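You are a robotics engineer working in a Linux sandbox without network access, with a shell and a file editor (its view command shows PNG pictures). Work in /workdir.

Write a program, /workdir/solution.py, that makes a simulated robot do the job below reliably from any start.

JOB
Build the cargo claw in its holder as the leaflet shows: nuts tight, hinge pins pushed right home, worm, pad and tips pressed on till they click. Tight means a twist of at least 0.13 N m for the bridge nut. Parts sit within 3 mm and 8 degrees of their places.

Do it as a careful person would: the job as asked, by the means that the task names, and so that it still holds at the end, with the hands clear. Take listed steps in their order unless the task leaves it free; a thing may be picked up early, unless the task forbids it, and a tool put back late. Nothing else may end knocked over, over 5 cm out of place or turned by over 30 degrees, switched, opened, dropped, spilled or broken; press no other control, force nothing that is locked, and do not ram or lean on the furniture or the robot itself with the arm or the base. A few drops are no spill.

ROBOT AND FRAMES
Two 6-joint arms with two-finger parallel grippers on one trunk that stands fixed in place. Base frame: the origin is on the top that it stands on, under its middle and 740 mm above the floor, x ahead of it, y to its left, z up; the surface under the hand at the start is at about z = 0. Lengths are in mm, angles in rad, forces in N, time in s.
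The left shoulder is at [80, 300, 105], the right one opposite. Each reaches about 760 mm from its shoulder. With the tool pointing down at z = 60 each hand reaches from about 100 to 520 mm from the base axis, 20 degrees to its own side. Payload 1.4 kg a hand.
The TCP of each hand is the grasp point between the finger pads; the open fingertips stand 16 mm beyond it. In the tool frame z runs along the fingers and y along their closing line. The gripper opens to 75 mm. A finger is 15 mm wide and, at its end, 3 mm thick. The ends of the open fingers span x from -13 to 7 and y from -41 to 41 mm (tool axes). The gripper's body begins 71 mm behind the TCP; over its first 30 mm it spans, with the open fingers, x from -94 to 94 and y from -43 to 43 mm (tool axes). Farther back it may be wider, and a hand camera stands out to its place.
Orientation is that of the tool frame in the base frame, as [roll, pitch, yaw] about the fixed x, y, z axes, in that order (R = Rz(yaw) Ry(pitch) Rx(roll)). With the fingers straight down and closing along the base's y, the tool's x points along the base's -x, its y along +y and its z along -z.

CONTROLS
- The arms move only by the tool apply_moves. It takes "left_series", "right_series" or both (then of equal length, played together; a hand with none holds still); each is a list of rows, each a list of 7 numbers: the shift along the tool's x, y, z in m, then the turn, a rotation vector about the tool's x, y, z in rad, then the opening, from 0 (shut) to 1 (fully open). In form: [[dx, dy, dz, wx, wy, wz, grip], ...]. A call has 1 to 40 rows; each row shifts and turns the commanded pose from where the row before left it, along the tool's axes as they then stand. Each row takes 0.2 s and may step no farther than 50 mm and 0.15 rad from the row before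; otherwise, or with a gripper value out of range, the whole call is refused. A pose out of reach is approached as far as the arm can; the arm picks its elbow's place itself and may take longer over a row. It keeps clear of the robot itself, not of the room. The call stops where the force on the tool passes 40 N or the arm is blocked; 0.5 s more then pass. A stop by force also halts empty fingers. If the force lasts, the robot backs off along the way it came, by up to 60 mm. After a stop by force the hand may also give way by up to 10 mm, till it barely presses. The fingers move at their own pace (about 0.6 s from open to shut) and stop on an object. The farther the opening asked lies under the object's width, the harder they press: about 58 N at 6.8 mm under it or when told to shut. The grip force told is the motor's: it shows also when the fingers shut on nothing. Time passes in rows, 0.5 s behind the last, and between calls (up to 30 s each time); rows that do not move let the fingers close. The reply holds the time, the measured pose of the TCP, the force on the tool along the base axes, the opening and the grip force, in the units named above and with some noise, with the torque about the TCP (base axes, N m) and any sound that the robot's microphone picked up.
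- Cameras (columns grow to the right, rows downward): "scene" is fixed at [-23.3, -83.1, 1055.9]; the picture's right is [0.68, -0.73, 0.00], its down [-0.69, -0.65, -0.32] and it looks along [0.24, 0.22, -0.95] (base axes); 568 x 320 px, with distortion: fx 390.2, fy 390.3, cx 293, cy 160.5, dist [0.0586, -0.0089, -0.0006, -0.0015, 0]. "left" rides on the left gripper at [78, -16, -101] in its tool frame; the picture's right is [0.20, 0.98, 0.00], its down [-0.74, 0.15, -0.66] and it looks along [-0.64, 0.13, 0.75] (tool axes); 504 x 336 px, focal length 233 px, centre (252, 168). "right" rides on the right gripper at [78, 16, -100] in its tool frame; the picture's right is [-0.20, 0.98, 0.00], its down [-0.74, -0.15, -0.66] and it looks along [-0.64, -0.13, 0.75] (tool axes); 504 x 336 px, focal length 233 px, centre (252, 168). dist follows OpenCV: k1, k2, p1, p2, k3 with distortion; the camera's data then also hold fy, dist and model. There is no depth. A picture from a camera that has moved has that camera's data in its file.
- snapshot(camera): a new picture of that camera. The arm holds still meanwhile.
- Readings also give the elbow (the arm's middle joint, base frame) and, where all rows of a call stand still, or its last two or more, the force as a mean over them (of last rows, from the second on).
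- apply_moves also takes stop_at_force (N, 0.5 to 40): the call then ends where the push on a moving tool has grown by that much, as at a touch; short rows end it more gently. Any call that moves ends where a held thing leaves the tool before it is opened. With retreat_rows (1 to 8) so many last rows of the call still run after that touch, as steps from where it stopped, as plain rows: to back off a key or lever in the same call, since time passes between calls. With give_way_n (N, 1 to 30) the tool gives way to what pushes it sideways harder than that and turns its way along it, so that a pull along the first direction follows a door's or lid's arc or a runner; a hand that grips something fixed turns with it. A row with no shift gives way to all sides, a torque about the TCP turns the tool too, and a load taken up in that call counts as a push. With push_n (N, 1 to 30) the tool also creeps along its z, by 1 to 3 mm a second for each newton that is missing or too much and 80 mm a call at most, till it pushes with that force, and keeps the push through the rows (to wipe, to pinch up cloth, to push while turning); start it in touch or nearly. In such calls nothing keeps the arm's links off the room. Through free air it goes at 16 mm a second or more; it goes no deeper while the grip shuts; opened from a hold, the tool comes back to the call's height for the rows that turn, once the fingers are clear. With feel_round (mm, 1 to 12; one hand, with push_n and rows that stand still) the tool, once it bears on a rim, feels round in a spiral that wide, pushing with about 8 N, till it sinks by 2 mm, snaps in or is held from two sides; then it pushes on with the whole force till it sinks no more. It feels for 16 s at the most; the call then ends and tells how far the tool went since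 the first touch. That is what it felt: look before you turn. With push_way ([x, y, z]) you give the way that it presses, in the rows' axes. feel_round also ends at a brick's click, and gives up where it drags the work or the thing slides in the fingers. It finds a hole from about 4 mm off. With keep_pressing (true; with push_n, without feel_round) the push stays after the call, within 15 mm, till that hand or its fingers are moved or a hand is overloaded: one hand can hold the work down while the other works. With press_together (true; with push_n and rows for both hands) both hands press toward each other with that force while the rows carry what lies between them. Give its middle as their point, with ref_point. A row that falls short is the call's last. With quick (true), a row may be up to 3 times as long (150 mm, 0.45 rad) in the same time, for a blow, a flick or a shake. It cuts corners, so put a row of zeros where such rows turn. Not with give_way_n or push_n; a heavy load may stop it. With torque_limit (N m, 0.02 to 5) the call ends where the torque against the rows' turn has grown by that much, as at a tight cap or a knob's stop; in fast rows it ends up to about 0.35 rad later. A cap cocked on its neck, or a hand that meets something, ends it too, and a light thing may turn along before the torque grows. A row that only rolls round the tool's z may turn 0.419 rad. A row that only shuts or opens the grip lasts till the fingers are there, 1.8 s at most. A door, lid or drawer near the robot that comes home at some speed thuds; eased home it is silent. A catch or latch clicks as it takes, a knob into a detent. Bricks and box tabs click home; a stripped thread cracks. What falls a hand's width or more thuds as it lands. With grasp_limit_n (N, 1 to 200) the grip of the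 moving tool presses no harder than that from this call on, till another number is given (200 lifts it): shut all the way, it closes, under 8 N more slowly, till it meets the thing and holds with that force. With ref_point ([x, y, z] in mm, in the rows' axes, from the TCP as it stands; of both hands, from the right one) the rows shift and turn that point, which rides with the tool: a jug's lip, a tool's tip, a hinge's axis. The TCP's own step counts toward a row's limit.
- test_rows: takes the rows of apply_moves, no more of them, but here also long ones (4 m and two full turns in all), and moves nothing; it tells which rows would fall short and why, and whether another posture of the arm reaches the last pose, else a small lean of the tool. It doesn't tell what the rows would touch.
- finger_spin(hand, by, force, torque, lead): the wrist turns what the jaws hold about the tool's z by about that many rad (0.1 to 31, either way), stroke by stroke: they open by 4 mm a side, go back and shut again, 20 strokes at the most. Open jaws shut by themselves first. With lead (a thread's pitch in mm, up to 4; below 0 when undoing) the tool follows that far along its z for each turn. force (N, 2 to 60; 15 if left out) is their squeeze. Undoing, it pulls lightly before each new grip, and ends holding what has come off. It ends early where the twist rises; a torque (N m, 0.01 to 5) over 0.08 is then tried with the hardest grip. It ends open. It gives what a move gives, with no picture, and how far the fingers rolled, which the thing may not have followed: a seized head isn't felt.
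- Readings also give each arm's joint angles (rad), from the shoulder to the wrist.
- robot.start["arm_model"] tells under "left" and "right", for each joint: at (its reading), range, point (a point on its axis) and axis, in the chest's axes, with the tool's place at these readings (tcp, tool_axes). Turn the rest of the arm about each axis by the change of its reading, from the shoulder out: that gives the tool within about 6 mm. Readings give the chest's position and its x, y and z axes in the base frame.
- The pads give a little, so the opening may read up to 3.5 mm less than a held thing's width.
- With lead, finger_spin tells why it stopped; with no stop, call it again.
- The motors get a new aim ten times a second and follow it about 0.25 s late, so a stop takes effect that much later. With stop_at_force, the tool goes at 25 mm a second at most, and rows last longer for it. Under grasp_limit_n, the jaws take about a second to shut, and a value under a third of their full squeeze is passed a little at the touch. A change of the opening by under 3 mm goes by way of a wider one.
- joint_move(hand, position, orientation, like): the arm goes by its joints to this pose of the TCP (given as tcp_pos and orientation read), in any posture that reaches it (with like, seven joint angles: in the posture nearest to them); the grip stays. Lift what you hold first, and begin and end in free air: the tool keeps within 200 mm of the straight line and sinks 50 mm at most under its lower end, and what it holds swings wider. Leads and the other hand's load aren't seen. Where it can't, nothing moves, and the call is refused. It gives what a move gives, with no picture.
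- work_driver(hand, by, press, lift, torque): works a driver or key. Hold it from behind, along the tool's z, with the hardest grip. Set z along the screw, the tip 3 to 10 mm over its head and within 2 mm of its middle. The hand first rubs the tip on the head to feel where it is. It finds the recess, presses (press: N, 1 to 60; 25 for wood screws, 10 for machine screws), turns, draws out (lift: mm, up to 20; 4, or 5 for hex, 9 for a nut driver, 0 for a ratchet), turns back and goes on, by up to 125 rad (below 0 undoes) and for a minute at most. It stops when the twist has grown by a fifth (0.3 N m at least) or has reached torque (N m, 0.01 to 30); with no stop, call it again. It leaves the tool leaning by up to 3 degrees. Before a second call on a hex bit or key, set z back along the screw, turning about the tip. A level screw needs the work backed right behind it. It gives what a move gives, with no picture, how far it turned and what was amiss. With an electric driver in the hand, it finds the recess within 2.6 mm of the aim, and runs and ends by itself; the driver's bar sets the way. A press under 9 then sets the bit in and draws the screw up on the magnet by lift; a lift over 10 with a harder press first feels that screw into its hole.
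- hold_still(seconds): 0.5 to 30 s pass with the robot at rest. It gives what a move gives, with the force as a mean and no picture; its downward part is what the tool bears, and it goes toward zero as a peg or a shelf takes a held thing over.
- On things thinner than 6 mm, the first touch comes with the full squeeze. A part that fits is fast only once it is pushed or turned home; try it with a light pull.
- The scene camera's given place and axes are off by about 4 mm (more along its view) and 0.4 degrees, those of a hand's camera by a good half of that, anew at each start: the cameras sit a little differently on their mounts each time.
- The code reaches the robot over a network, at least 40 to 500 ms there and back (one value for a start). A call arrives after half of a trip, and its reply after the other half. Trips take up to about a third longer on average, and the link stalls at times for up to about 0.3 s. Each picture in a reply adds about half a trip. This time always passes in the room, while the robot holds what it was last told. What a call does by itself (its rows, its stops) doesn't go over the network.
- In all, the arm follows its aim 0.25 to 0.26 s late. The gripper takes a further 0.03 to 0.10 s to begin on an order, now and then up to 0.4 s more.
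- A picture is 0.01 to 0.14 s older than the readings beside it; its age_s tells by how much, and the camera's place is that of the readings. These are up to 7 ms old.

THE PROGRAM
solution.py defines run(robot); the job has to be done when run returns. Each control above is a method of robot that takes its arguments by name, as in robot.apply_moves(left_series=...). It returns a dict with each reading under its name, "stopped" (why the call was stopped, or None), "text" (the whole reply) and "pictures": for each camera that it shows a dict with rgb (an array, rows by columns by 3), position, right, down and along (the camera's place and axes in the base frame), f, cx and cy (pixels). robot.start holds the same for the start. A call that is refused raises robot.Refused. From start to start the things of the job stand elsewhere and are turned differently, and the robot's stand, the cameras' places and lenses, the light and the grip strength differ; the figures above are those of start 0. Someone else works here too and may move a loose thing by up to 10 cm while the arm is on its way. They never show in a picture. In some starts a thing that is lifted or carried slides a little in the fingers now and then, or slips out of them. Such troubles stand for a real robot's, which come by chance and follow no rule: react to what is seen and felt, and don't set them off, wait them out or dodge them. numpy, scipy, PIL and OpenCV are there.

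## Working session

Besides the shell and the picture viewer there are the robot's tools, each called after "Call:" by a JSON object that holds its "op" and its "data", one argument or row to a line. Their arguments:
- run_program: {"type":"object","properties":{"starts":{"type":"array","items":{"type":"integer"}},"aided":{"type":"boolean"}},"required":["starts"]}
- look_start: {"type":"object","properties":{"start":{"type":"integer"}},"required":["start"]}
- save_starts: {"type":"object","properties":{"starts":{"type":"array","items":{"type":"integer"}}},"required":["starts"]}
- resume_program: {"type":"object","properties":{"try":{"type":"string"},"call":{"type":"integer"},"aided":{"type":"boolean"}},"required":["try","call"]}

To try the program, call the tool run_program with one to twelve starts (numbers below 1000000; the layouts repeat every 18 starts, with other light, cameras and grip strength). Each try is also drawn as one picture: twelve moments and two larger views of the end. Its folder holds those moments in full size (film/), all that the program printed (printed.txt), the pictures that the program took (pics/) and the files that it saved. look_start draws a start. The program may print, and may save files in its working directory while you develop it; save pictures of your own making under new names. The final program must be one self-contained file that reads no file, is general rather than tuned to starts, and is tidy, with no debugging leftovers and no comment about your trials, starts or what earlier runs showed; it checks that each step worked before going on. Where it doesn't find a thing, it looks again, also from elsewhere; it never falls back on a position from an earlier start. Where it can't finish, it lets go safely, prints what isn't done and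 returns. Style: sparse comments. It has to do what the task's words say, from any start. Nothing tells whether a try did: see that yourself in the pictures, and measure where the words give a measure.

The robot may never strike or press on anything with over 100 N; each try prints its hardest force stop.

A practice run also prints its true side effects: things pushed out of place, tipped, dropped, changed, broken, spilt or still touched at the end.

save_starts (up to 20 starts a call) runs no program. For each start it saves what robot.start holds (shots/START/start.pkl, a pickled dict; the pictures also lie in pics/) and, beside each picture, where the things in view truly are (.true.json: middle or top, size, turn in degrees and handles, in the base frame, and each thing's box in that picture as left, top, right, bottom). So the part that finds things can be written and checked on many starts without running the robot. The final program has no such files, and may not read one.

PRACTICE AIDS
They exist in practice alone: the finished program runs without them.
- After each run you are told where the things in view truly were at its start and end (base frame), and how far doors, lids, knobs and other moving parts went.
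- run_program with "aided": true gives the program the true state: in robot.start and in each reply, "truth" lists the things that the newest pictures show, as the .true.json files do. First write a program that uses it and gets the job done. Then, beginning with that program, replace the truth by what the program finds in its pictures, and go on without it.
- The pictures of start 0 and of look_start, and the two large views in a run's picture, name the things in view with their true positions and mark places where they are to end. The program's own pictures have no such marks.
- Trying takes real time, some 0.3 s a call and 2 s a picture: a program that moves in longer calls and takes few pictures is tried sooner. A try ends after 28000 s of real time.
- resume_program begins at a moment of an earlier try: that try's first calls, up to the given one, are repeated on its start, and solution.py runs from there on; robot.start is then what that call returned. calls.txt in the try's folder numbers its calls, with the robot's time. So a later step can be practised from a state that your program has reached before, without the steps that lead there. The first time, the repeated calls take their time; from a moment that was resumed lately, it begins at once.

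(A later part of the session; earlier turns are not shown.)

```bash
cd /workdir && cat src/e_parts.py src/f_world.py
```

```text
# ---------------------------------------------------------------- what the things look like

STUD, HINGE = 26.92, (46.02, 0, 63.6)
CLEVISES = [turn_z(45 + 90 * k) for k in range(4)]
SLOTS = [shift(0, 58 * k - 87, 10) for k in range(4)]


def holder_solids():
    solids = [(box(-80, 80, -80, 80, 0, 10, 8.6), "plate"), (box(-51.55, 51.55, -51.55, 51.55, 10, 14.65, 4), "grey"),
              (box(-10.66, 10.66, -13.76, -10.91, 14.65, 34.65), "grey"),
              (box(-10.66, 10.66, 31.39, 33.17, 14.65, 34.65), "grey")]
    for s in (-1, 1):
        solids += [(rod(5.12, 14.65, 77, s * STUD), "post"),
                   (lathe((2.64, 77), (2.64, 96.65), (1.64, 98.65), x=s * STUD), "bright"),
                   (box(s * 10.66, s * 13.68, -13.76, 33.17, 14.65, 34.65), "grey")]
    cheek = [(32.97, 14.65), (58.77, 14.65), (58.77, 70.8), (55.92, 73.65), (35.82, 73.65), (32.97, 70.8)]
    for k, clevis in enumerate(CLEVISES):
        solids += placed(turn_z(90 * k), [(box(52.75, 61.31, -15.24, 15.24, 10, 19.3), "black")])
        solids += placed(clevis, [
            (slab(cheek, 6.19, 12.85), "grey"), (slab(cheek, -12.85, -6.19), "grey"),
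            (box(32.97, 58.77, -6.19, 6.19, 14.65, 51.6), "grey"), (box(56.9, 58.77, -6.19, 6.19, 51.6, 57.5), "grey"),
            (box(32.97, 35.7, -6.19, 6.19, 51.6, 57.5), "grey"),
            (slab(circle(5.08, HINGE[0], HINGE[2]), -12.9, -12), "brass"),
            (slab(circle(2.26, HINGE[0], HINGE[2]), -12.95, -12), "hole")])
    return solids


def servo_solids():
    body = [(box(-10, 10, -10.2, 30.4, z0, z1), m)
            for z0, z1, m in ((0, 9.1, "black"), (9.1, 26.5, "purple"), (26.5, 37, "black"))]
    flanges = [(box(-9.3, 9.3, y0, y1, 26.8, 28.8), "black") for y0, y1 in ((-17.6, -10.2), (30.4, 37.8))]
    return body + flanges + [(lathe((2.8, 37), (2.8, 43), (1.8, 44)), "brass")]


def bridge_solids():
    solids = [(rod(11.6, 0, 11.5), "blue"), (lathe((3.4, 11.5), (3.4, 17), (2.4, 18)), "steel"),
              (box(-STUD, STUD, -3.5, 3.5, 0, 11.1), "blue")]
    for x in (-STUD, STUD):
        solids += [(rod(6.45, 0, 11.3, x), "blue"), (rod(2.4, 10, 11.35, x), "hole")]
    return solids


def pin_solids():
    return placed(turn_y(90), [(loft((square(5), -24.5), (square(6), -23.5), (square(6), 0)), "orange"),
                               (lathe((2.4, 0), (2.4, 20), (1.2, 22.5)), "steel")])


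def finger_solids():
    outlines = ([(-32.6, 8), (-9.6, 8), (-9.6, 25.5), (-31, 25.5)], [(-9.6, 0), (9.6, 0), (9.6, 25), (-9.6, 25.5)],
                [(-9.6, 25.5), (9.6, 25), (30.2, 58.9), (15, 58.9)],
                [(15, 58.9), (30.2, 58.9), (10.7, 91), (-2, 91), (-2, 86)])
    return [(slab(outline, -6, 6), "white") for outline in outlines] + [(box(1, 9, -4, 4, 91, 101), "white")]


def rack_solids():
    cheeks = [(box(-13.7, 13.7, side * 6.5, side * 12.2, 0, 14.75), "wood") for side in (-1, 1)]
    return [(box(-40, 40, -115, 115, 0, 10, 4), "wood")] + [s for slot in SLOTS for s in placed(slot, cheeks)]


WORM_SOLIDS = [(lathe((9.8, 0), (11.7, 2.6), (11.7, 17.8), (10.2, 21.1)), "cream"),
        (lathe((3.3, 21.1), (3.3, 30.5), (2.3, 32)), "steel")]
BUSH_SOLIDS = [(rod(8, 0, 10), "brass"), (rod(3.8, 9, 10.05), "hole")]
NUT_SOLIDS = [(rod(4.5, 0, 4.5), "mirror"), (rod(8.5, 4.5, 13.9), "mirror"), (rod(8.5, 13.9, 14), "bright"),
       (rod(2.46, 13, 14.05), "hole")]
PAD_SOLIDS = [(lathe((11, 0), (11, 12.35), (8.1, 16)), "black")]
TIP_SOLIDS = [(loft((square(7.5), 0), (square(7.5), 15.1), (square(5.7), 20)), "red")]


def jaw_solids(side):
    """One jaw, with its pad at y = 0."""
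    layers = [(rect(back, front, side * inner, side * outer), z) for z, back, front, inner, outer in (
        (14, -3.74, 5.95, -0.24, 2.62), (8, -11.36, 5.41, 0.06, 4.05), (0, -19.78, 5.47, 0.46, 5.46),
        (-11.92, -30.6, 5.57, 1.06, 7.45), (-49.72, -62, 5.86, 2.95, 23), (-70, -94, 5.9, 3, 23))]
    return [(loft(a, b), "jaw") for a, b in zip(layers, layers[1:])]


JAWS = {side: Shape(jaw_solids(side)) for side in (-1, 1)}
PALM = Shape([(box(-90, 14, -43, 43, -100, -56), "jaw")])
HAND_BODY = surface([
    (box(-94, 6, -43, 43, -84, -70), "jaw"), (rod(33, -205, -78, -44), "jaw"),
    (box(70, 102, -33, 33, -125, -93), "jaw"), (box(-16, 80, -22, 22, -138, -116), "jaw")], 10)
PINCH = np.array([0.5, 0, 10])


def pointing(heading, lean):
    """A tool that points down with its jaws' slopes toward heading, and leans that way."""
    return turn_z(heading) @ turn_y(180 - lean)


def grips(width, points, headings=(0,), cost=0.0, leans=range(-35, 46, 5)):
    """Tool poses in a part's frame, each with the part's width there and a cost."""
    return [(shift(*point) @ pointing(heading, lean) @ shift(*-PINCH), width, cost + 0.2 * k + ((lean - 10) / 35) ** 2)
            for k, point in enumerate(points) for heading in headings for lean in leans]


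def folds(n, turn=turn_z):
    return [turn(360 * k / n) for k in range(n)]


class Kind:
    """A sort of thing: its shape and leading tints, the turns that leave it the same, its grips and ways of lying."""

    def __init__(self, name, solids, key, turns, holds=(), count=1, rests=(), headings=range(0, 360, 20)):
        self.name, self.shape, self.key, self.count = name, Shape(solids), tint_set(key), count
        self.turns, self.round = np.array(turns), len(turns) > 4
        self.middle = (self.shape.V.min(0) + self.shape.V.max(0)) / 2
        self.radius = norm(self.shape.V - self.middle, axis=1).max()
        self.rests, self.upright = [], shift(z=-self.shape.V[:, 2].min())
        for rest in (np.eye(4), *rests):
            rest = moved(rest, -UP * apply(rest, self.shape.V)[:, 2].min())
            alike = sum(angle(rest[2, :3], turn[:3, :3] @ rest[2, :3]) < 1 for turn in turns)
            self.rests += [turn_z(heading) @ rest for heading in headings if heading < 360 / alike]
        if holds:
            holds = [hold for hold in holds if self.shape.distance(apply(hold[0], HAND_BODY)) > 2]
            self.grips, self.widths, self.costs = (np.array(column) for column in zip(*holds))
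            self.points = surface(solids, 4)


HOLDER = Kind("holder", holder_solids(), "dark", folds(1), headings=range(-40, 41, 10))
RACK = Kind("rack", rack_solids(), "wood brass", folds(2), headings=range(0, 180, 10))
SERVO = Kind("servo", servo_solids(), "dark purple", folds(1),
             grips(20, [(0, y, 34) for y in (10, 15, 5, 0, 20)], (90, 270)) + grips(40.6, [(0, 10.1, 38.8)], (0, 180), 2.5))
WORM = Kind("worm", WORM_SOLIDS, "light", folds(24), grips(23.4, [(0, 0, 13), (0, 0, 17)]))
BUSH = Kind("bush", BUSH_SOLIDS, "brass", folds(24), grips(16, [(0, 0, 9.5)]))
BRIDGE = Kind("bridge", bridge_solids(), "blue", folds(2), grips(23.2, [(0, 0, 9.8)]) + grips(66.7, [(0, 0, 9.8)], (90,), 5))
NUT = Kind("nut", NUT_SOLIDS, "light", folds(24), grips(17, [(0, 0, 12)]), 2)
PAD = Kind("pad", PAD_SOLIDS, "dark", folds(24), grips(22, [(0, 0, 10)]))
FINGER = Kind("finger", finger_solids(), "light", folds(1),
              grips(12, [(11, 0, 42), (17, 0, 51), (21, 0, 60), (15, 0, 71), (9, 0, 82)], (0, 180)), 4, headings=())
PIN = Kind("pin", pin_solids(), "orange", folds(4, turn_x), grips(12, [(-14, 0, 3.8), (-18, 0, 3.8), (-21, 0, 3.8)], (0, 180)), 4)
TIP = Kind("tip", TIP_SOLIDS, "red", folds(4), grips(15, [(0, 0, 11)]), 4)
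PARTS = [SERVO, WORM, BUSH, BRIDGE, NUT, PAD, FINGER, PIN, TIP]
# ---------------------------------------------------------------- where the things are

def lying(kind, T, mm, deg, sink=0.01):
    """Covariance of a thing that rests at T and is unsure in its place and heading alone."""
    A = adjoint(frame(T[:3, :3].T))
    return A @ spread([mm, mm, sink], [0.01, 0.01, 0.01 if kind.round and abs(T[2, 2]) > 0.9 else deg]) @ A.T


class Thing:
    """A shape with an uncertain pose on the table, on another thing or in a hand."""

    def __init__(self, belief, kind, T, cov):
        self.belief, self.kind, self.block = belief, kind, belief.add(0, 0)
        self.shape, self.middle, self.radius = kind.shape, kind.middle, kind.radius
        self.seat = self.width = None
        self.score = 1
        self.put(None, T, cov)

    def put(self, parent, T, cov):
        self.parent, self.origin = parent, T
        self.belief.reset(self.block, cov)

    def local(self):
        return self.origin @ twist(self.belief.x[self.block])

    def place(self):
        """The pose, and its world twist per change of the belief."""
        W, G = self.parent.place() if self.parent else (np.eye(4), np.zeros((6, len(self.belief.x))))
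        W = W @ self.local()
        G[:, self.block] = adjoint(W)
        return W, G

    def centre(self):
        return apply(self.pose(), self.middle)

    def gap(self, other):
        return norm(self.centre() - other.centre())

    def pose(self):
        if self.parent is None:
            return self.local()
        return (self.parent.tool() if isinstance(self.parent, Arm) else self.parent.pose()) @ self.local()


class View:
    """A fresh picture of a hand camera, in which things can be measured."""

    def __init__(self, arm, things, pic=None):
        self.arm, self.things, self.belief = arm, things, arm.belief
        self.pic = pic or arm.snapshot()

    def hand(self):
        T = inv(self.arm.lens_pose())
        return [(PALM, T)] + [(JAWS[s], T @ shift(0, s * self.arm.width / 2)) for s in JAWS]

    def others(self, thing, T):
        """The hand, and the things that lie before or behind the one at T."""
        eye, items = inv(self.arm.camera()[0]), self.hand()
        P = apply(T, thing.middle)
        for other in self.things:
            if other is not thing:
                U = eye @ other.pose()
                Q = apply(U, other.middle)
                if rad(angle(P, Q)) < 1.2 * (thing.radius / norm(P) + other.radius / norm(Q)) + 0.05:
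                    items.append((other.shape, U))
        return items

    def blur(self, thing, T):
        """Covariance of what a model's flaws make of a fitted pose; depth is the least sure."""
        P = apply(T, thing.middle)
        along, scale = T[:3, :3].T @ unit(P), norm(P) / self.pic.f
        cov = spread(0.15 * scale + 0.03, np.degrees(0.2 * scale / thing.radius))
        cov[:3, :3] += np.outer(along, along) * ((0.8 if thing.kind in PARTS else 0.12) * scale * norm(P) / thing.radius) ** 2
        A = adjoint(shift(*thing.middle))
        return A @ cov @ A.T

    def spacing(self, thing, T):
        return float(np.clip(thing.radius * self.pic.f / norm(apply(T, thing.middle)) / 25, 1.3, 3))

    def fit(self, thing, slack=0):
        """Fits a thing about where it is believed to be, give or take a further covariance."""
        (C, eye), (W, G) = self.arm.camera(), thing.place()
        H, T = adjoint(inv(W)) @ (G - eye), inv(C) @ W
        cov, P = H @ self.belief.P @ H.T + self.blur(thing, T) + slack, apply(T, thing.middle)
        J = (np.eye(3) - np.outer(unit(P), unit(P))) @ T[:3, :3] @ np.c_[np.eye(3), -skew(thing.middle)]
        reach = 3 * np.sqrt(np.linalg.eigvalsh(J @ cov @ J.T)[-1]) * self.pic.f / max(P[2], 30)
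        step = self.spacing(thing, T)
        if reach > 5:
            fit = search_fit(self.pic, thing.shape, T, cov, self.others(thing, T), min(reach, 60), step=step)
        else:
            fit = Fit(self.pic, thing.shape, T, cov, self.others(thing, T), step=step)
        fit.H, fit.before, fit.change = H, cov, untwist(inv(T) @ fit.T)
        fit.shown, fit.tinted, _, _, fit.bare = self.likeness(thing.kind, fit.T, self.others(thing, fit.T))
        fit.alike = fit.count > 15 and (fit.tinted > 0.5 or (fit.score > 0.55 and fit.bare < 0.35))
        return fit

    def take(self, fit):
        """Learns from a fit; the less so, the farther the linear model has had to stretch."""
        stretch = min(0.3, 2 * norm(fit.change[3:]) + norm(fit.change[:3]) / 300)
        self.belief.absorb(fit.H, fit.before, fit.change, fit.cov + stretch ** 2 * (fit.before - fit.cov))
        return stretch

    def measure(self, thing, score=0.45, surprise=6.0, again=True):
        """Fits a thing and, if the fit is good, learns from it."""
        fit = self.fit(thing)
        fit.good = fit.alike and fit.score > score and fit.surprise < surprise
        if fit.good and self.take(fit) > 0.08 and again:
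            self.measure(thing, score, surprise, False)
        return fit

    def measure_jaws(self):
        """Learns from the sight of the jaws' blades how the camera sits on the hand."""
        blades = Shape([s for side in JAWS for s in placed(shift(0, side * self.arm.width / 2), JAWS[side].solids[:4])])
        T, H = inv(self.arm.lens_pose()), np.zeros((6, len(self.belief.x)))
        H[:, self.arm.mount] = -adjoint(inv(T))
        cov = H @ self.belief.P @ H.T + spread(0.15, 0.1)
        fit = search_fit(self.pic, blades, T, cov, [(PALM, T)], 14)
        if fit.score > 0.45 and fit.surprise < 6:
            self.belief.absorb(H, cov, untwist(inv(T) @ fit.T), fit.cov)
        return fit

    def sees(self, thing, margin=0):
        P = apply(inv(self.arm.camera()[0]) @ thing.pose(), thing.middle)
        return 40 < P[2] and norm(P) < 560 and self.pic.inside(self.pic.project(P), -margin * thing.radius * self.pic.f / P[2])

    def covered(self, things=None):
        """The pixels that the hand and the known things account for."""
        eye, mask = inv(self.arm.camera()[0]), np.zeros(self.pic.rgb.shape[:2], np.uint8)
        for shape, T in self.hand() + [(thing.shape, eye @ thing.pose()) for thing in (self.things if things is None else things)]:
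            for V, _ in shape.solids:
                P = apply(T, V)
                if P[:, 2].min() > 20:
                    cv2.fillConvexPoly(mask, cv2.convexHull(np.round(self.pic.project(P)).astype(np.int32)), 1)
        return grown(mask, 2)

    def likeness(self, kind, T, others=(), covered=None):
        """How much of a thing at T is in sight, how much of that has its tints, how much of its surroundings
        is table, the middle of its leading tints, and how much of its place is table."""
        P = apply(T, kind.shape.V)
        grid = self.pic.window(P)
        if grid.size < 18 or P[:, 2].min() < 20:
            return 0, 0, 0, None, 0
        rays, (u, v) = self.pic.rays(grid.reshape(-1, 2)), np.moveaxis(grid, -1, 0)
        depth, solid, _ = kind.shape.cast(T, rays)
        body, material = np.isfinite(depth).reshape(u.shape), kind.shape.material[solid].reshape(u.shape)
        plain = (first_hits(others, rays)[0] >= depth).reshape(u.shape) if covered is None else ~covered[v, u]
        tint, core, ring = self.pic.tints[v, u], grown(body, -1) & plain, grown(body, 3) & ~grown(body, 1) & plain
        leading = body & plain & (SHOWS[material] & kind.key).any(-1) & ~SHOWS[material, 0]
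        if not core.any() or not leading.any():
            return 0, 0, 0, None, 0
        shown = (body & plain).sum() / body.sum() * self.pic.inside(self.pic.project(P), 0).mean()
        clean, bare = (tint[ring] == 0).sum() / (ring.sum() + 1), (tint[core] == 0).mean()
        return shown, SHOWS[material, tint][core].mean(), clean, grid[leading].mean(0), bare

    def ground(self, uv, height):
        """The point at some height that a pixel shows."""
        C = self.arm.camera()[0]
        ray = C[:3, :3] @ self.pic.rays(np.asarray(uv, float))
        return C[:3, 3] + ray * (height - C[2, 3]) / min(ray[2], -0.05)

    def patches(self, kind, covered):
        """Middles of the unexplained patches that have a kind's tints and about its size."""
        mask = grown(grown(kind.key[self.pic.tints] & ~covered, -1), 1)
        _, _, boxes, middles = cv2.connectedComponentsWithStats(mask.astype(np.uint8))
        eye = self.arm.camera()[0][:3, 3]
        for (_, _, width, height, area), uv in zip(boxes[1:], middles[1:]):
            spot = self.ground(uv, 10)
            scale = norm(spot - eye) / self.pic.f / norm(self.pic.rays(uv))
            if norm(spot - eye) < min(520, 2 * eye[2]) and spot[0] > -40 and area > 15:
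                if 0.3 < np.sqrt(area) * scale / kind.radius and max(width, height) * scale / kind.radius < 3.6:
                    yield uv

    def doubt(self, W):
        """Covariance of the camera's pose, as it shows in a thing at W."""
        H = adjoint(inv(W)) @ self.arm.camera()[1]
        return H @ self.belief.P @ H.T

    def guesses(self, kind, uv, covered):
        """The best fits of a kind, in any of its ways of lying, to the patch at uv."""
        C, rough = self.arm.camera()[0], []
        for rest in kind.rests:
            middle = apply(rest, kind.middle)
            W = moved(rest, self.ground(uv, middle[2]) - middle)
            for last in (False, False, True)[kind in PARTS:]:
                shown, tinted, clean, at, _ = self.likeness(kind, inv(C) @ W, covered=covered)
                if at is not None and not last:
                    W = moved(W, self.ground(uv, middle[2]) - self.ground(at, middle[2]))
            rough.append((tinted * clean * (shown > 0.4), W))
        for rating, W in sorted(rough, key=lambda pair: -pair[0])[:3]:
            if rating > 0.3:
                probe, T = Thing(Belief(), kind, W, 0), inv(C) @ W
                cov = lying(kind, W, 3 + kind.radius / 6, 10, 1) + self.doubt(W)
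                fit = search_fit(self.pic, kind.shape, T, cov, self.others(probe, T), 5 + kind.radius / 6, step=self.spacing(probe, T))
                shown, tinted, clean = self.likeness(kind, fit.T, covered=covered)[:3]
                if shown > 0.6 and fit.count > 18 and fit.score > 0.55 and fit.score * tinted * clean > (0.5 if kind in PARTS else 0.36):
                    found, middle = C @ fit.T, apply(W, kind.middle)
                    turn = rot(UP * rotvec(found[:3, :3] @ W[:3, :3].T)) @ W[:3, :3]
                    spot = self.ground(self.pic.project(apply(fit.T, kind.middle)), middle[2])
                    yield fit.score * tinted * clean, kind, frame(turn, spot - turn @ kind.middle)

    def adopt(self, kind, W):
        """Adds a thing at W if the picture bears it out."""
        thing = Thing(self.belief, kind, W, lying(kind, W, 15, 5))
        if self.measure(thing, 0.55, 4.5).good:
            self.things[:] = [old for old in self.things if old.parent or old.gap(thing) > 0.5 * min(kind.radius, old.radius)]
            self.things.append(thing)

    def discover(self, kinds, near=None):
        covered, eye = self.covered(), inv(self.arm.camera()[0])
        found = [guess for kind in kinds for uv in self.patches(kind, covered)
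                 if near is None or norm(self.ground(uv, 10) - near) < 640 for guess in self.guesses(kind, uv, covered)]
        taken = []
        for _, kind, W in sorted(found, key=lambda guess: -guess[0]):
            P = apply(eye @ W, kind.middle)
            if all(rad(angle(P, other)) > 0.8 * radius / norm(other) for other, radius in taken):
                taken.append((P, kind.radius))
                self.adopt(kind, W)

    def discover_fingers(self, rack):
        for slot in SLOTS:
            poses = rack.pose() @ slot @ RACK.turns
            probes = [Thing(self.belief, FINGER, W, lying(FINGER, W, 1.5, 1.5, 0.2) + spread(0.01, 1)) for W in poses
                      if not any(old.kind is FINGER and norm(old.pose()[:3, 3] - W[:3, 3]) < 20 for old in self.things)]
            fits = [(self.fit(probe), probe) for probe in probes if self.sees(probe)]
            fit, probe = max(fits, key=lambda pair: pair[0].score * pair[0].tinted, default=(None, None))
            if fit and fit.shown > 0.6 and fit.score > 0.5 and fit.tinted > 0.7:
                self.take(fit)
                self.things.append(probe)

    def study(self):
        """Measures the known things in sight, forgets loose ones that are gone, and adds new ones."""
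        for thing in sorted(self.things, key=lambda thing: -thing.radius):
            if thing.parent is None and self.sees(thing, thing.kind not in PARTS) and (thing.kind not in PARTS or self.sure()):
                fit = self.measure(thing)
                if thing.kind in PARTS and not fit.good and fit.shown > 0.75 and fit.bare > 0.5:
                    self.things.remove(thing)
        for kind in (HOLDER, RACK):
            if not any(thing.kind is kind for thing in self.things):
                self.discover([kind])
        for thing in list(self.things):
            if thing.kind is RACK and self.sure():
                self.discover_fingers(thing)
            if thing.kind is HOLDER and self.sure():
                self.discover(PARTS, thing.centre())

    def sure(self):
        """Whether the camera's tilt is known well enough to tell small things apart by their places."""
        return np.trace(self.doubt(np.eye(4))[3:5, 3:5]) < rad(1.2) ** 2
```

```bash
cd /workdir && cat src/g_space.py src/h_bench.py src/i_plan.py
```

```text
# ---------------------------------------------------------------- free space and ways through it

JAW_POINTS = {side: np.vstack([surface(JAWS[side].solids, 4.5), box(-3, 5.9, 0, 2.6 * side, 15.9, 16)]) for side in JAWS}
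LINK_GIRTH = 38 * np.array([[1, 0, 0], [-1, 0, 0], [0, 1, 0], [0, -1, 0], [0, 0, -1]])


def hand_points(width):
    return np.vstack([HAND_BODY] + [JAW_POINTS[s] + [0, s * width / 2, 0] for s in JAWS])


class Terrain:
    """Height maps of the obstacles, grown by each of a few margins."""

    MARGINS = (1, 2.5, 5, 10, 20)
    CORNER, SIZE = np.array([-300, -1000]), (1200, 2000)

    def __init__(self, solids):
        self.maps = [np.zeros(self.SIZE, np.int16) for _ in self.MARGINS]
        for V in sorted(solids, key=lambda V: V[:, 2].max()):
            outline = cv2.convexHull(np.round(8 * (V[:, :2] - self.CORNER)[:, ::-1]).astype(np.int32))
            for heights, margin in zip(self.maps, self.MARGINS):
                top = int(4 * (V[:, 2].max() + margin))
                cv2.fillConvexPoly(heights, outline, top, shift=3)
                cv2.polylines(heights, [outline], True, top, int(2 * margin), shift=3)

    def clearance(self, X, floor=0.0):
        """The widest margin that each set of points keeps; from the table it keeps floor times as much."""
        at = np.clip(X[..., :2] - self.CORNER + 0.5, 0, np.subtract(self.SIZE, 1)).astype(np.int32)
        cell, z = at[..., 0] * self.SIZE[1] + at[..., 1], 4 * X[..., 2]
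        clear, open_ = np.zeros(len(X)), np.arange(len(X))
        for heights, margin in zip(self.maps, self.MARGINS):
            open_ = open_[(z[open_] > np.maximum(heights.ravel()[cell[open_]], 4 * max(1.5, floor * margin))).all(1)]
            clear[open_] = margin
        return clear

    def around(self, arm, Q, points, floor=0.0):
        """The clearance of the forearm, and of points that ride with the tool, at each set of angles."""
        clear, share = np.zeros(len(Q)), np.linspace(0, 1, 5)[:, None]
        for first in range(0, len(Q), 200):
            q = Q[first:first + 200]
            P = arm.link.points(q)
            motor = P[:, 2:] - 52 * (spin(2, q[:, 0]) @ spin(1, q[:, 1:4].sum(1)))[:, None, :, 0]
            links = np.concatenate([P[:, 1:2] + share * (P[:, 2:3] - P[:, 1:2]), P[:, 3:], motor], 1)
            links = (links[:, :, None] + LINK_GIRTH).reshape(len(q), -1, 3)
            clear[first:first + 200] = self.clearance(np.concatenate([apply(arm.tool(q), points), links], 1), floor)
        return clear

    def route(self, arm, goal, points, rng):
        """Angles to pass on the way to goal, each with the least clearance of its leg."""
        ends = np.array([arm.q, goal])
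        high = np.c_[ends[:, 0], [[-0.2, 1.1, 1.6]] * 2, ends[:, 4:]]
        vias = [ends + (high - ends) * share for share in (0.15, 0.35, 0.6, 1)]
        vias += [arm.within_limits(arm.joints_for(moved(arm.tool(ends), UP * rise))) for rise in (20, 45, 80)]
        vias = np.vstack(vias)
        vias = np.vstack([vias, np.repeat(vias, 2, axis=0) + rng.normal(0, 0.2, (2 * len(vias), 6))])
        vias = vias[arm.link.room(vias) > 0]
        nodes = np.vstack([ends, vias[self.around(arm, vias, points) > 0]])
        length = norm((nodes[:, None] - nodes) * [400, 400, 300, 240, 190, 110], axis=2)
        cost, clear = length + 120, {}
        while True:
            before = dijkstra(cost, indices=0, return_predecessors=True)[1]
            if before[1] < 0:
                raise Setback("there is no free way")
            path = [1]
            while path[0]:
                path.insert(0, before[path[0]])
            legs = list(zip(path, path[1:]))
            if all(leg in clear for leg in legs):
                return [(nodes[b], clear[a, b]) for a, b in legs]
            for a, b in set(legs) - set(clear):
                n = int(length[a, b] / 12) + 2
                c = self.around(arm, nodes[a] + (nodes[b] - nodes[a]) * (np.arange(n)[:, None] + 0.5) / n, points, 3)
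                clear[a, b] = c.min()
                # Only the first steps may graze something, if the arm already stands that close.
                excused = min(np.argmax(np.r_[c, 1] > 0), 4) * (a == 0)
                risk = length[a, b] * np.mean((20 / np.maximum(c, 1)) ** 1.3 - 1) + 3000 * excused
                cost[a, b] = 0 if (c == 0).sum() > excused else cost[a, b] + risk
# ---------------------------------------------------------------- looking about

STANCES = np.array([turn_z(way) @ turn_y(-tilt) @ pointing(roll - way, 0) for tilt in (0, 15, 30, 45, 60)
                    for way in range(0, 360, 30 if tilt else 360) for roll in range(0, 360, 20)])
CELLS = np.moveaxis(np.mgrid[0:900:10, -1000:1000:10, 0:1][..., 0], 0, -1) + np.array([5.0, 5, 0])
NEAR, AJAR = 430, 12


class Bench:
    """The two arms, and what they know of the table."""

    def __init__(self, robot):
        self.robot, self.belief, self.rng = robot, Belief(), np.random.default_rng(1)
        self.arms = [Arm(robot, name, self.belief) for name in ("left", "right")]
        self.things, self.active, self.hands = [], None, self.arms
        self.seen, self.table, self.wood = np.zeros((3, *CELLS.shape[:2]), bool)
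        sides = [arm.tool()[1, 3] for arm in self.arms]
        self.ends = [min(sides[1] - 90, -NEAR), max(sides[0] + 90, NEAR)]

    def all(self, kind):
        return [thing for thing in self.things if thing.kind is kind]

    def loose(self, kind):
        return [thing for thing in self.all(kind) if thing.parent is None]

    def surroundings(self):
        """Solids that stand for the trunk, the arms' feet and all that has not been seen to be bare table."""
        solids = [rod(53, 0, 60), rod(42, 0, 105), box(-300, 24, -24, 24, 0, 1000)]
        solids += [rod(60, 0, 150, *arm.link.base[:2]) for arm in self.arms]
        solids += [box(-300, 900, -1000, self.ends[0], 0, 1000), box(-300, 900, self.ends[1], 1000, 0, 1000)]
        if not (self.all(HOLDER) and self.all(RACK)):
            solids.append(box(150, NEAR, -1000, 1000, 0, 112))
        elif len(self.all(FINGER)) < FINGER.count:
            solids.append(apply(self.all(RACK)[0].pose(), box(-36, 36, -98, 98, 0, 112)))
        free = self.table | (CELLS[..., 0] < NEAR)
        for thing in self.things:
            if thing.parent is None:
                V = apply(thing.pose(), thing.shape.V)[:, 1::-1] - CELLS[0, 0, 1::-1]
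                free |= grown(cv2.fillConvexPoly(np.uint8(free) * 0, cv2.convexHull(np.int32(V / 10 + 0.5)), 1), 2)
        free = grown(grown(free, 4), -4)
        fronts = 10 * np.argmin(np.vstack([free[:, ::2] & free[:, 1::2], np.zeros(100, bool)]), axis=0)
        for x, y in zip(fronts, range(-1000, 1000, 20)):
            # Behind the holder stands the leaflet, which leans back.
            leans = any(abs(y - holder.centre()[1]) < 220 for holder in self.all(HOLDER))
            steps = [(x + 0.55 * z, z + 20) for z in range(0, 241, 15)] if leans else [(x, 255)]
            solids += [box(front, 900, y, y + 20, 0, top) for front, top in steps]
        return solids

    def terrain(self, arm, without=None, ghosts=()):
        """What an arm must keep clear of, less one thing and with some (kind, pose) that are not there yet."""
        items = [(thing.kind, thing.pose()) for thing in self.things if thing not in (without, arm.held)]
        solids = [apply(T, V) for kind, T in [*items, *ghosts] for V, _ in kind.shape.solids]
        other = self.arms[arm is self.arms[0]]
        q = self.parked(other)
        links = other.link.points(q)[1:, None] + 1.2 * LINK_GIRTH
        solids += [apply(other.tool(q), hand_points(AJAR)), links.reshape(-1, 3)]
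        return Terrain(self.surroundings() + solids)

    def load_points(self, arm, width):
        points = hand_points(width)[::2]
        return np.vstack([points, apply(arm.held.local(), arm.held.kind.points)]) if arm.held else points

    def parked(self, arm):
        return np.array([0.15 * np.sign(arm.link.base[1]), -0.45, 1.25, 1.6, 0, 0])

    def use(self, arm):
        """Parks the arm that worked last, if it is not this one."""
        if self.active not in (None, arm):
            self.travel(self.active, self.parked(self.active), AJAR)
        self.active = arm

    def travel(self, arm, goal, opening=None):
        self.use(arm)
        legs = self.terrain(arm).route(arm, goal, self.load_points(arm, max(arm.width, opening or 0)), self.rng)
        log("  travel", arm.name, [float(c) for _, c in legs])  #dev
        for k, (q, clear) in enumerate(legs):
            late = k == 0 and len(legs) > 1 and clear < 20
            if not arm.follow([q], np.interp(clear, [2.5, 20], [70, 220]), None if late else opening, int(q is legs[-1][0])):
                raise Setback("the arm was stopped on its way")

    def wake(self):
        """Raises both hands, and lets each camera learn its mount from the sight of its jaws."""
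        for arm in self.arms:
            rise = arm.link.solve(moved(arm.link.pose(arm.q), 70 * UP))
            parked = self.parked(arm)
            arm.follow([arm.within_limits(rise), np.r_[rise[0], parked[1:]]], rest=0)
            arm.follow([parked], rest=0)
            for opening in (arm.WIDEST, 40, AJAR):
                arm.wait(2, opening)
                View(arm, self.things).measure_jaws()

    def look(self, arm):
        """Takes a picture and learns what it shows of the table."""
        view = View(arm, self.things)
        view.study()
        eye = view.arm.camera()[0]
        P = apply(inv(eye), CELLS.reshape(-1, 3)).reshape(CELLS.shape)
        uv, covered, far = view.pic.project(P), view.covered(), norm(P, axis=2)
        shown = view.pic.inside(uv) & (P[..., 2] > 0) & (far < 1.75 * eye[2, 3])
        u, v = np.round(uv[shown]).astype(int).T
        self.table[shown] |= ~covered[v, u] & (view.pic.tints[v, u] == 0)
        self.wood[shown] |= grown(RACK.key[view.pic.tints] & ~covered, -2)[v, u]
        if view.sure() == bool(self.all(HOLDER)):
            plain = ~grown(view.covered(()), 12)[v, u] & view.pic.inside(uv[shown], 18)
            self.seen[shown] |= plain & (far[shown] < 470) & (far[shown] > 1.05 * eye[2, 3])
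        rows = CELLS[0, self.table[:60].sum(0) > 8, 1].tolist()
        self.ends = [min([self.ends[0], *rows]), max([self.ends[1], *rows])]
        return view

    def look_at(self, point, distance, arms=None, unlike=()):
        """Looks at a point from above, if possible not from the directions in unlike. Returns the view, or None."""
        choices = []
        for arm in arms or self.hands:
            spot = apply(arm.lens, distance * unit([0, -0.2, 1]))
            poses = frame(STANCES[:, :3, :3], point - STANCES[:, :3, :3] @ spot)
            Q = arm.joints_for(poses)
            keep = arm.link.room(Q) > 0.08
            keep[keep] = self.terrain(arm).around(arm, Q[keep], self.load_points(arm, arm.width), 3) >= 20
            for q, eye in zip(Q[keep], poses[keep] @ arm.lens):
                sight = unit(point - eye[:3, 3])
                cost = (angle(sight, -UP) / 30) ** 2 + 0.5 * norm((q - arm.q) * [1, 1, 1, 1, 1, 0.5]) + abs(q[4]) / 2
                cost += 1.5 * (arm is not self.active) + sum(max(0, 4 - angle(sight, old) / 10) for old in unlike)
                choices.append((cost, arm, q, sight))
        if not choices:
            return None
        _, arm, q, sight = min(choices, key=lambda choice: choice[0])
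        self.travel(arm, q, None if arm.held else AJAR)
        view = self.look(arm)
        view.sight = sight
        return view

    def search(self, centre, done):
        """Looks over the unseen table, outward from centre, until done(). Tells whether that came about."""
        reach, off = np.min([norm(CELLS - arm.link.base, axis=2) for arm in self.hands], 0), norm((CELLS - centre)[..., :2], axis=2)
        within = (reach < 640) & (reach > 90) & (norm(CELLS, axis=2) > 60) & (CELLS[..., 0] < 640) & (off < 700)
        aimed = np.zeros_like(self.seen)
        while not done():
            wanted = ~self.seen * (CELLS[..., 1] > self.ends[0] - 60) * (CELLS[..., 1] < self.ends[1] + 60)
            wanted = within / (1 + (off / 300) ** 2) * (wanted + 30 * self.wood * (not self.all(RACK)))
            gain = cv2.GaussianBlur(wanted, (0, 0), 8, borderType=cv2.BORDER_CONSTANT) * (wanted > 0) * ~aimed
            if gain.max() < 0.004:
                return False
            spot = CELLS.reshape(-1, 3)[gain.argmax()]
            aimed |= norm(CELLS - spot, axis=2) < 70
            view = any(self.look_at(spot, distance) for distance in (310, 400, 230))
            log("search", spot, view, "%.3f" % gain.max(), len(self.things))  #dev
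        return True

    def look_round(self, point, distances, arms=None, done=lambda: False):
        """Looks at a point from one side after another, until done(). Returns the number of looks."""
        sights = []
        for distance in distances:
            view = None if done() else self.look_at(point, distance, arms, sights)
            sights += [view.sight] if view else []
        return len(sights)

    def survey(self):
        """Finds the holder and the rack, gauges both arms on the holder, then finds the parts."""
        for _ in range(2):
            self.seen[:] = False
            self.search(np.array([300.0, 0, 0]), lambda: self.all(HOLDER) and self.all(RACK))
        if not (self.all(HOLDER) and self.all(RACK)):
            raise Setback("the holder or the rack was not found")
        self.holder, self.rack = self.all(HOLDER)[0], self.all(RACK)[0]
        self.hands = [arm for arm in sorted(self.arms, key=lambda arm: arm is not self.active)
                      if self.look_round(self.holder.centre(), (200, 260, 200), [arm]) > 1]
        self.look_round(self.rack.centre(), (290, 250, 330, 290), done=lambda: len(self.all(FINGER)) == FINGER.count)
        self.search(self.holder.centre(), lambda: all(len(self.all(kind)) >= kind.count for kind in PARTS))
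# ---------------------------------------------------------------- choosing grips

Stance = namedtuple("Stance", "cost turn out")
Move = namedtuple("Move", "cost arm part seat hold width out")
NO_MOVE = Move(np.inf, *[None] * 6)
WIDE, LOOSE, HOVER = 14, 4, 10


class Seat:
    """Where the hand leaves a part: its pose on a parent, how far its nose goes in on the way there,
    the forces to press it home with, and how far it then sinks by itself."""

    def __init__(self, kind, parent, T, entry, presses=(3,), clicks=False, sinks=0, way=-UP, nose=(0, 0, 0), turns=None):
        self.kind, self.parent, self.T, self.entry = kind, parent, T, entry
        self.presses, self.clicks, self.sinks = presses, clicks, sinks
        self.axis, self.nose, self.part = np.array(way, float), np.array(nose, float), None
        self.turns = kind.turns if turns is None else turns

    def pose(self):
        return self.parent.pose() @ self.T if self.parent else self.T

    def way(self):
        return self.pose()[:3, :3] @ self.axis


class Planner(Bench):
    """Chooses arms, grips and the order of like parts."""

    def ease(self, arm, terrain, poses, points, least=0.07):
        """A cost for each tool pose that grows near the joints' ends and near obstacles."""
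        Q = arm.joints_for(poses)
        room, cost = arm.link.room(Q), np.full(len(Q), np.inf)
        ok = room > least
        clear = terrain.around(arm, Q[ok], points)
        cost[ok] = np.where(clear > 0, 0.12 / room[ok] + 3.5 / np.maximum(clear, 1) + 0.5 * Q[ok, 4] ** 2, np.inf)
        return cost

    def stances(self, arm, terrain, kind, W, turns, grips, opening, lift, least=0.07):
        """For each grip, the best way to stand at a part at W, to move it by lift, and to leave it."""
        poses = (W @ turns @ grips[:, None]).reshape(-1, 4, 4)
        points, body = hand_points(opening)[::2], apply(W, kind.shape.V)
        cost = self.ease(arm, terrain, poses, points, least)
        for share in (1, 0.5):
            ok = np.isfinite(cost)
            cost[ok] = np.maximum(cost[ok], 0.6 * self.ease(arm, terrain, moved(poses[ok], share * lift), points, least))
        leaving, outs = np.full(len(poses), np.inf), np.zeros((len(poses), 3))
        for slant in (0, 0.5, 1, 2):
            ok = np.flatnonzero(np.isfinite(cost) & (leaving > 0.4 + slant / 2))
            ways = (1 - slant) * UP - slant * poses[ok, :3, 2]
            ways /= norm(ways, axis=1)[:, None]
            tip = np.einsum("nij,nj->ni", apply(poses[ok], points), ways).min(1)
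            out = ways * ((ways @ body.T).max(1) - tip + 9)[:, None]
            effort = np.max([self.ease(arm, terrain, moved(poses[ok], share * out), points, least) for share in (0.3, 0.65, 1)], 0)
            effort = 0.3 * effort + slant / 2 + norm(out, axis=1) / 200
            better = effort < leaving[ok]
            leaving[ok[better]], outs[ok[better]] = effort[better], out[better]
        near = norm(apply(poses, HAND_BODY[::8])[..., :2] - arm.link.base[:2], axis=2).min(1)
        cost += leaving + np.clip((130 - near) / 30, 0, 3)
        for name, T, penalty in self.shunned:
            if name == arm.name:
                cost[(abs(poses - T)[:, :3] < [0.15, 0.15, 0.15, 8]).all((1, 2))] += penalty
        cost, outs = cost.reshape(len(grips), -1), outs.reshape(len(grips), -1, 3)
        return [Stance(cost[g, k], turns[k], outs[g, k]) for g, k in enumerate(cost.argmin(1))]

    def lift(self, part):
        return UP * (HOVER + 22 if part.kind is FINGER else 22)

    def moves(self, parts, seats, ghosts=()):
        """The best move of each part to each seat, with room left for parts in the seats called ghosts."""
        kind, best = seats[0].kind, {}
        for arm in self.hands:
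            plain = self.terrain(arm)
            for width in np.unique(kind.widths):
                grips, costs = kind.grips[kind.widths == width], kind.costs[kind.widths == width]
                picks = [self.stances(arm, self.terrain(arm, part) if part in self.things else plain, kind, part.pose(),
                                      kind.turns, grips, width + WIDE, self.lift(part)) for part in parts]
                used = np.flatnonzero(np.isfinite([[stance.cost for stance in pick] for pick in picks]).any(0))
                for seat in seats if len(used) else ():
                    others = [(kind, other.pose()) for other in ghosts if other is not seat]
                    puts = self.stances(arm, self.terrain(arm, None, others) if others else plain, kind, seat.pose(), seat.turns,
                                        grips[used], width + LOOSE, -seat.way() * (seat.entry + HOVER))
                    for (part, pick), (g, put) in itertools.product(zip(parts, picks), zip(used, puts)):
                        cost = costs[g] + pick[g].cost + 1.5 * put.cost + 0.3 * (arm is not self.active)
                        if cost < best.get((part, seat), NO_MOVE).cost:
                            best[part, seat] = Move(cost, arm, part, seat, pick[g].turn @ grips[g], width, pick[g].out)
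        return {pair: best.get(pair, NO_MOVE) for pair in itertools.product(parts, seats)}

    def next_pair(self, parts, seats):
        """Shares out the parts among the seats; returns the pair that would be hardest to do last."""
        cost = {pair: min(move.cost, 40) for pair, move in self.moves(parts, seats, seats).items()}
        shares = [list(zip(chosen, order)) for chosen in itertools.combinations(parts, min(len(parts), len(seats)))
                  for order in itertools.permutations(seats, len(chosen))]
        log("  costs", np.array([[cost[p, s] for s in seats] for p in parts]).round(1).tolist())  #dev
        return max(min(shares, key=lambda pairs: sum(cost[pair] ** 2 for pair in pairs)), key=cost.get)

    def allowed(self, move):
        T = move.part.pose() @ move.hold
        if move.arm.admits(move.arm.joints_for(T)):
            return True
        self.shunned.append((move.arm.name, T, np.inf))
        return False

    def plan(self, part, seat):
        """The best move of a part to a seat that the robot allows."""
        for _ in range(10):
            move = self.moves([part], [seat])[part, seat]
            if move is NO_MOVE or self.allowed(move):
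                return move
        return NO_MOVE

    def spots(self, kind):
        """For a few places on bare table, the roomiest and handiest first, a seat for each heading."""
        taken = np.vstack([apply(thing.pose(), thing.shape.V)[::3, :2] for thing in self.things if not thing.parent])
        plate = apply(self.holder.pose(), surface(HOLDER.shape.solids[:1], 20))[:, :2]
        cells = CELLS[::2, ::2][(self.table & (CELLS[..., 0] > 110) & (CELLS[..., 0] < NEAR - 30))[::2, ::2]]
        room = norm(cells[:, None, :2] - np.vstack([taken, plate]), axis=2).min(1) - kind.radius
        reach = np.array([norm(cells - arm.link.base, axis=1) for arm in self.hands])
        worth = np.where((room > 22) & (reach.min(0) > 170), np.minimum(room, 60) - reach.max(0) / 5, -np.inf)
        headings = (0,) if kind.round else range(0, 360 // (1 if kind is PIN else len(kind.turns)), 30)
        for _ in range(8):
            if np.isfinite(worth.max()):
                spot = cells[worth.argmax()]
                worth[norm(cells - spot, axis=1) < 90] = -np.inf
                yield [Seat(kind, None, shift(*spot) @ turn_z(heading) @ kind.upright, 0) for heading in headings]

    def relay(self, part, seat):
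        """The move to the best stop on the table on the way to a seat, with the cost of both legs."""
        best = np.inf, None
        for k, stops in enumerate(self.spots(part.kind)):
            first = self.moves([part], stops)
            stops = [stop for stop in stops if first[part, stop] is not NO_MOVE]
            probes = [Thing(Belief(), part.kind, stop.pose(), 0) for stop in stops]
            second = self.moves(probes, [seat]) if stops else {}
            costs = [(first[part, stop].cost + second[probe, seat].cost, stop) for stop, probe in zip(stops, probes)]
            best = min([best, *costs], key=lambda pair: pair[0])
            log("  relay", np.round([c for c, _ in costs], 1))  #dev
            if best[0] < 9 + 3 * k:
                break
        move = self.plan(part, best[1]) if best[1] else NO_MOVE
        return move if move is NO_MOVE else move._replace(cost=best[0])
```

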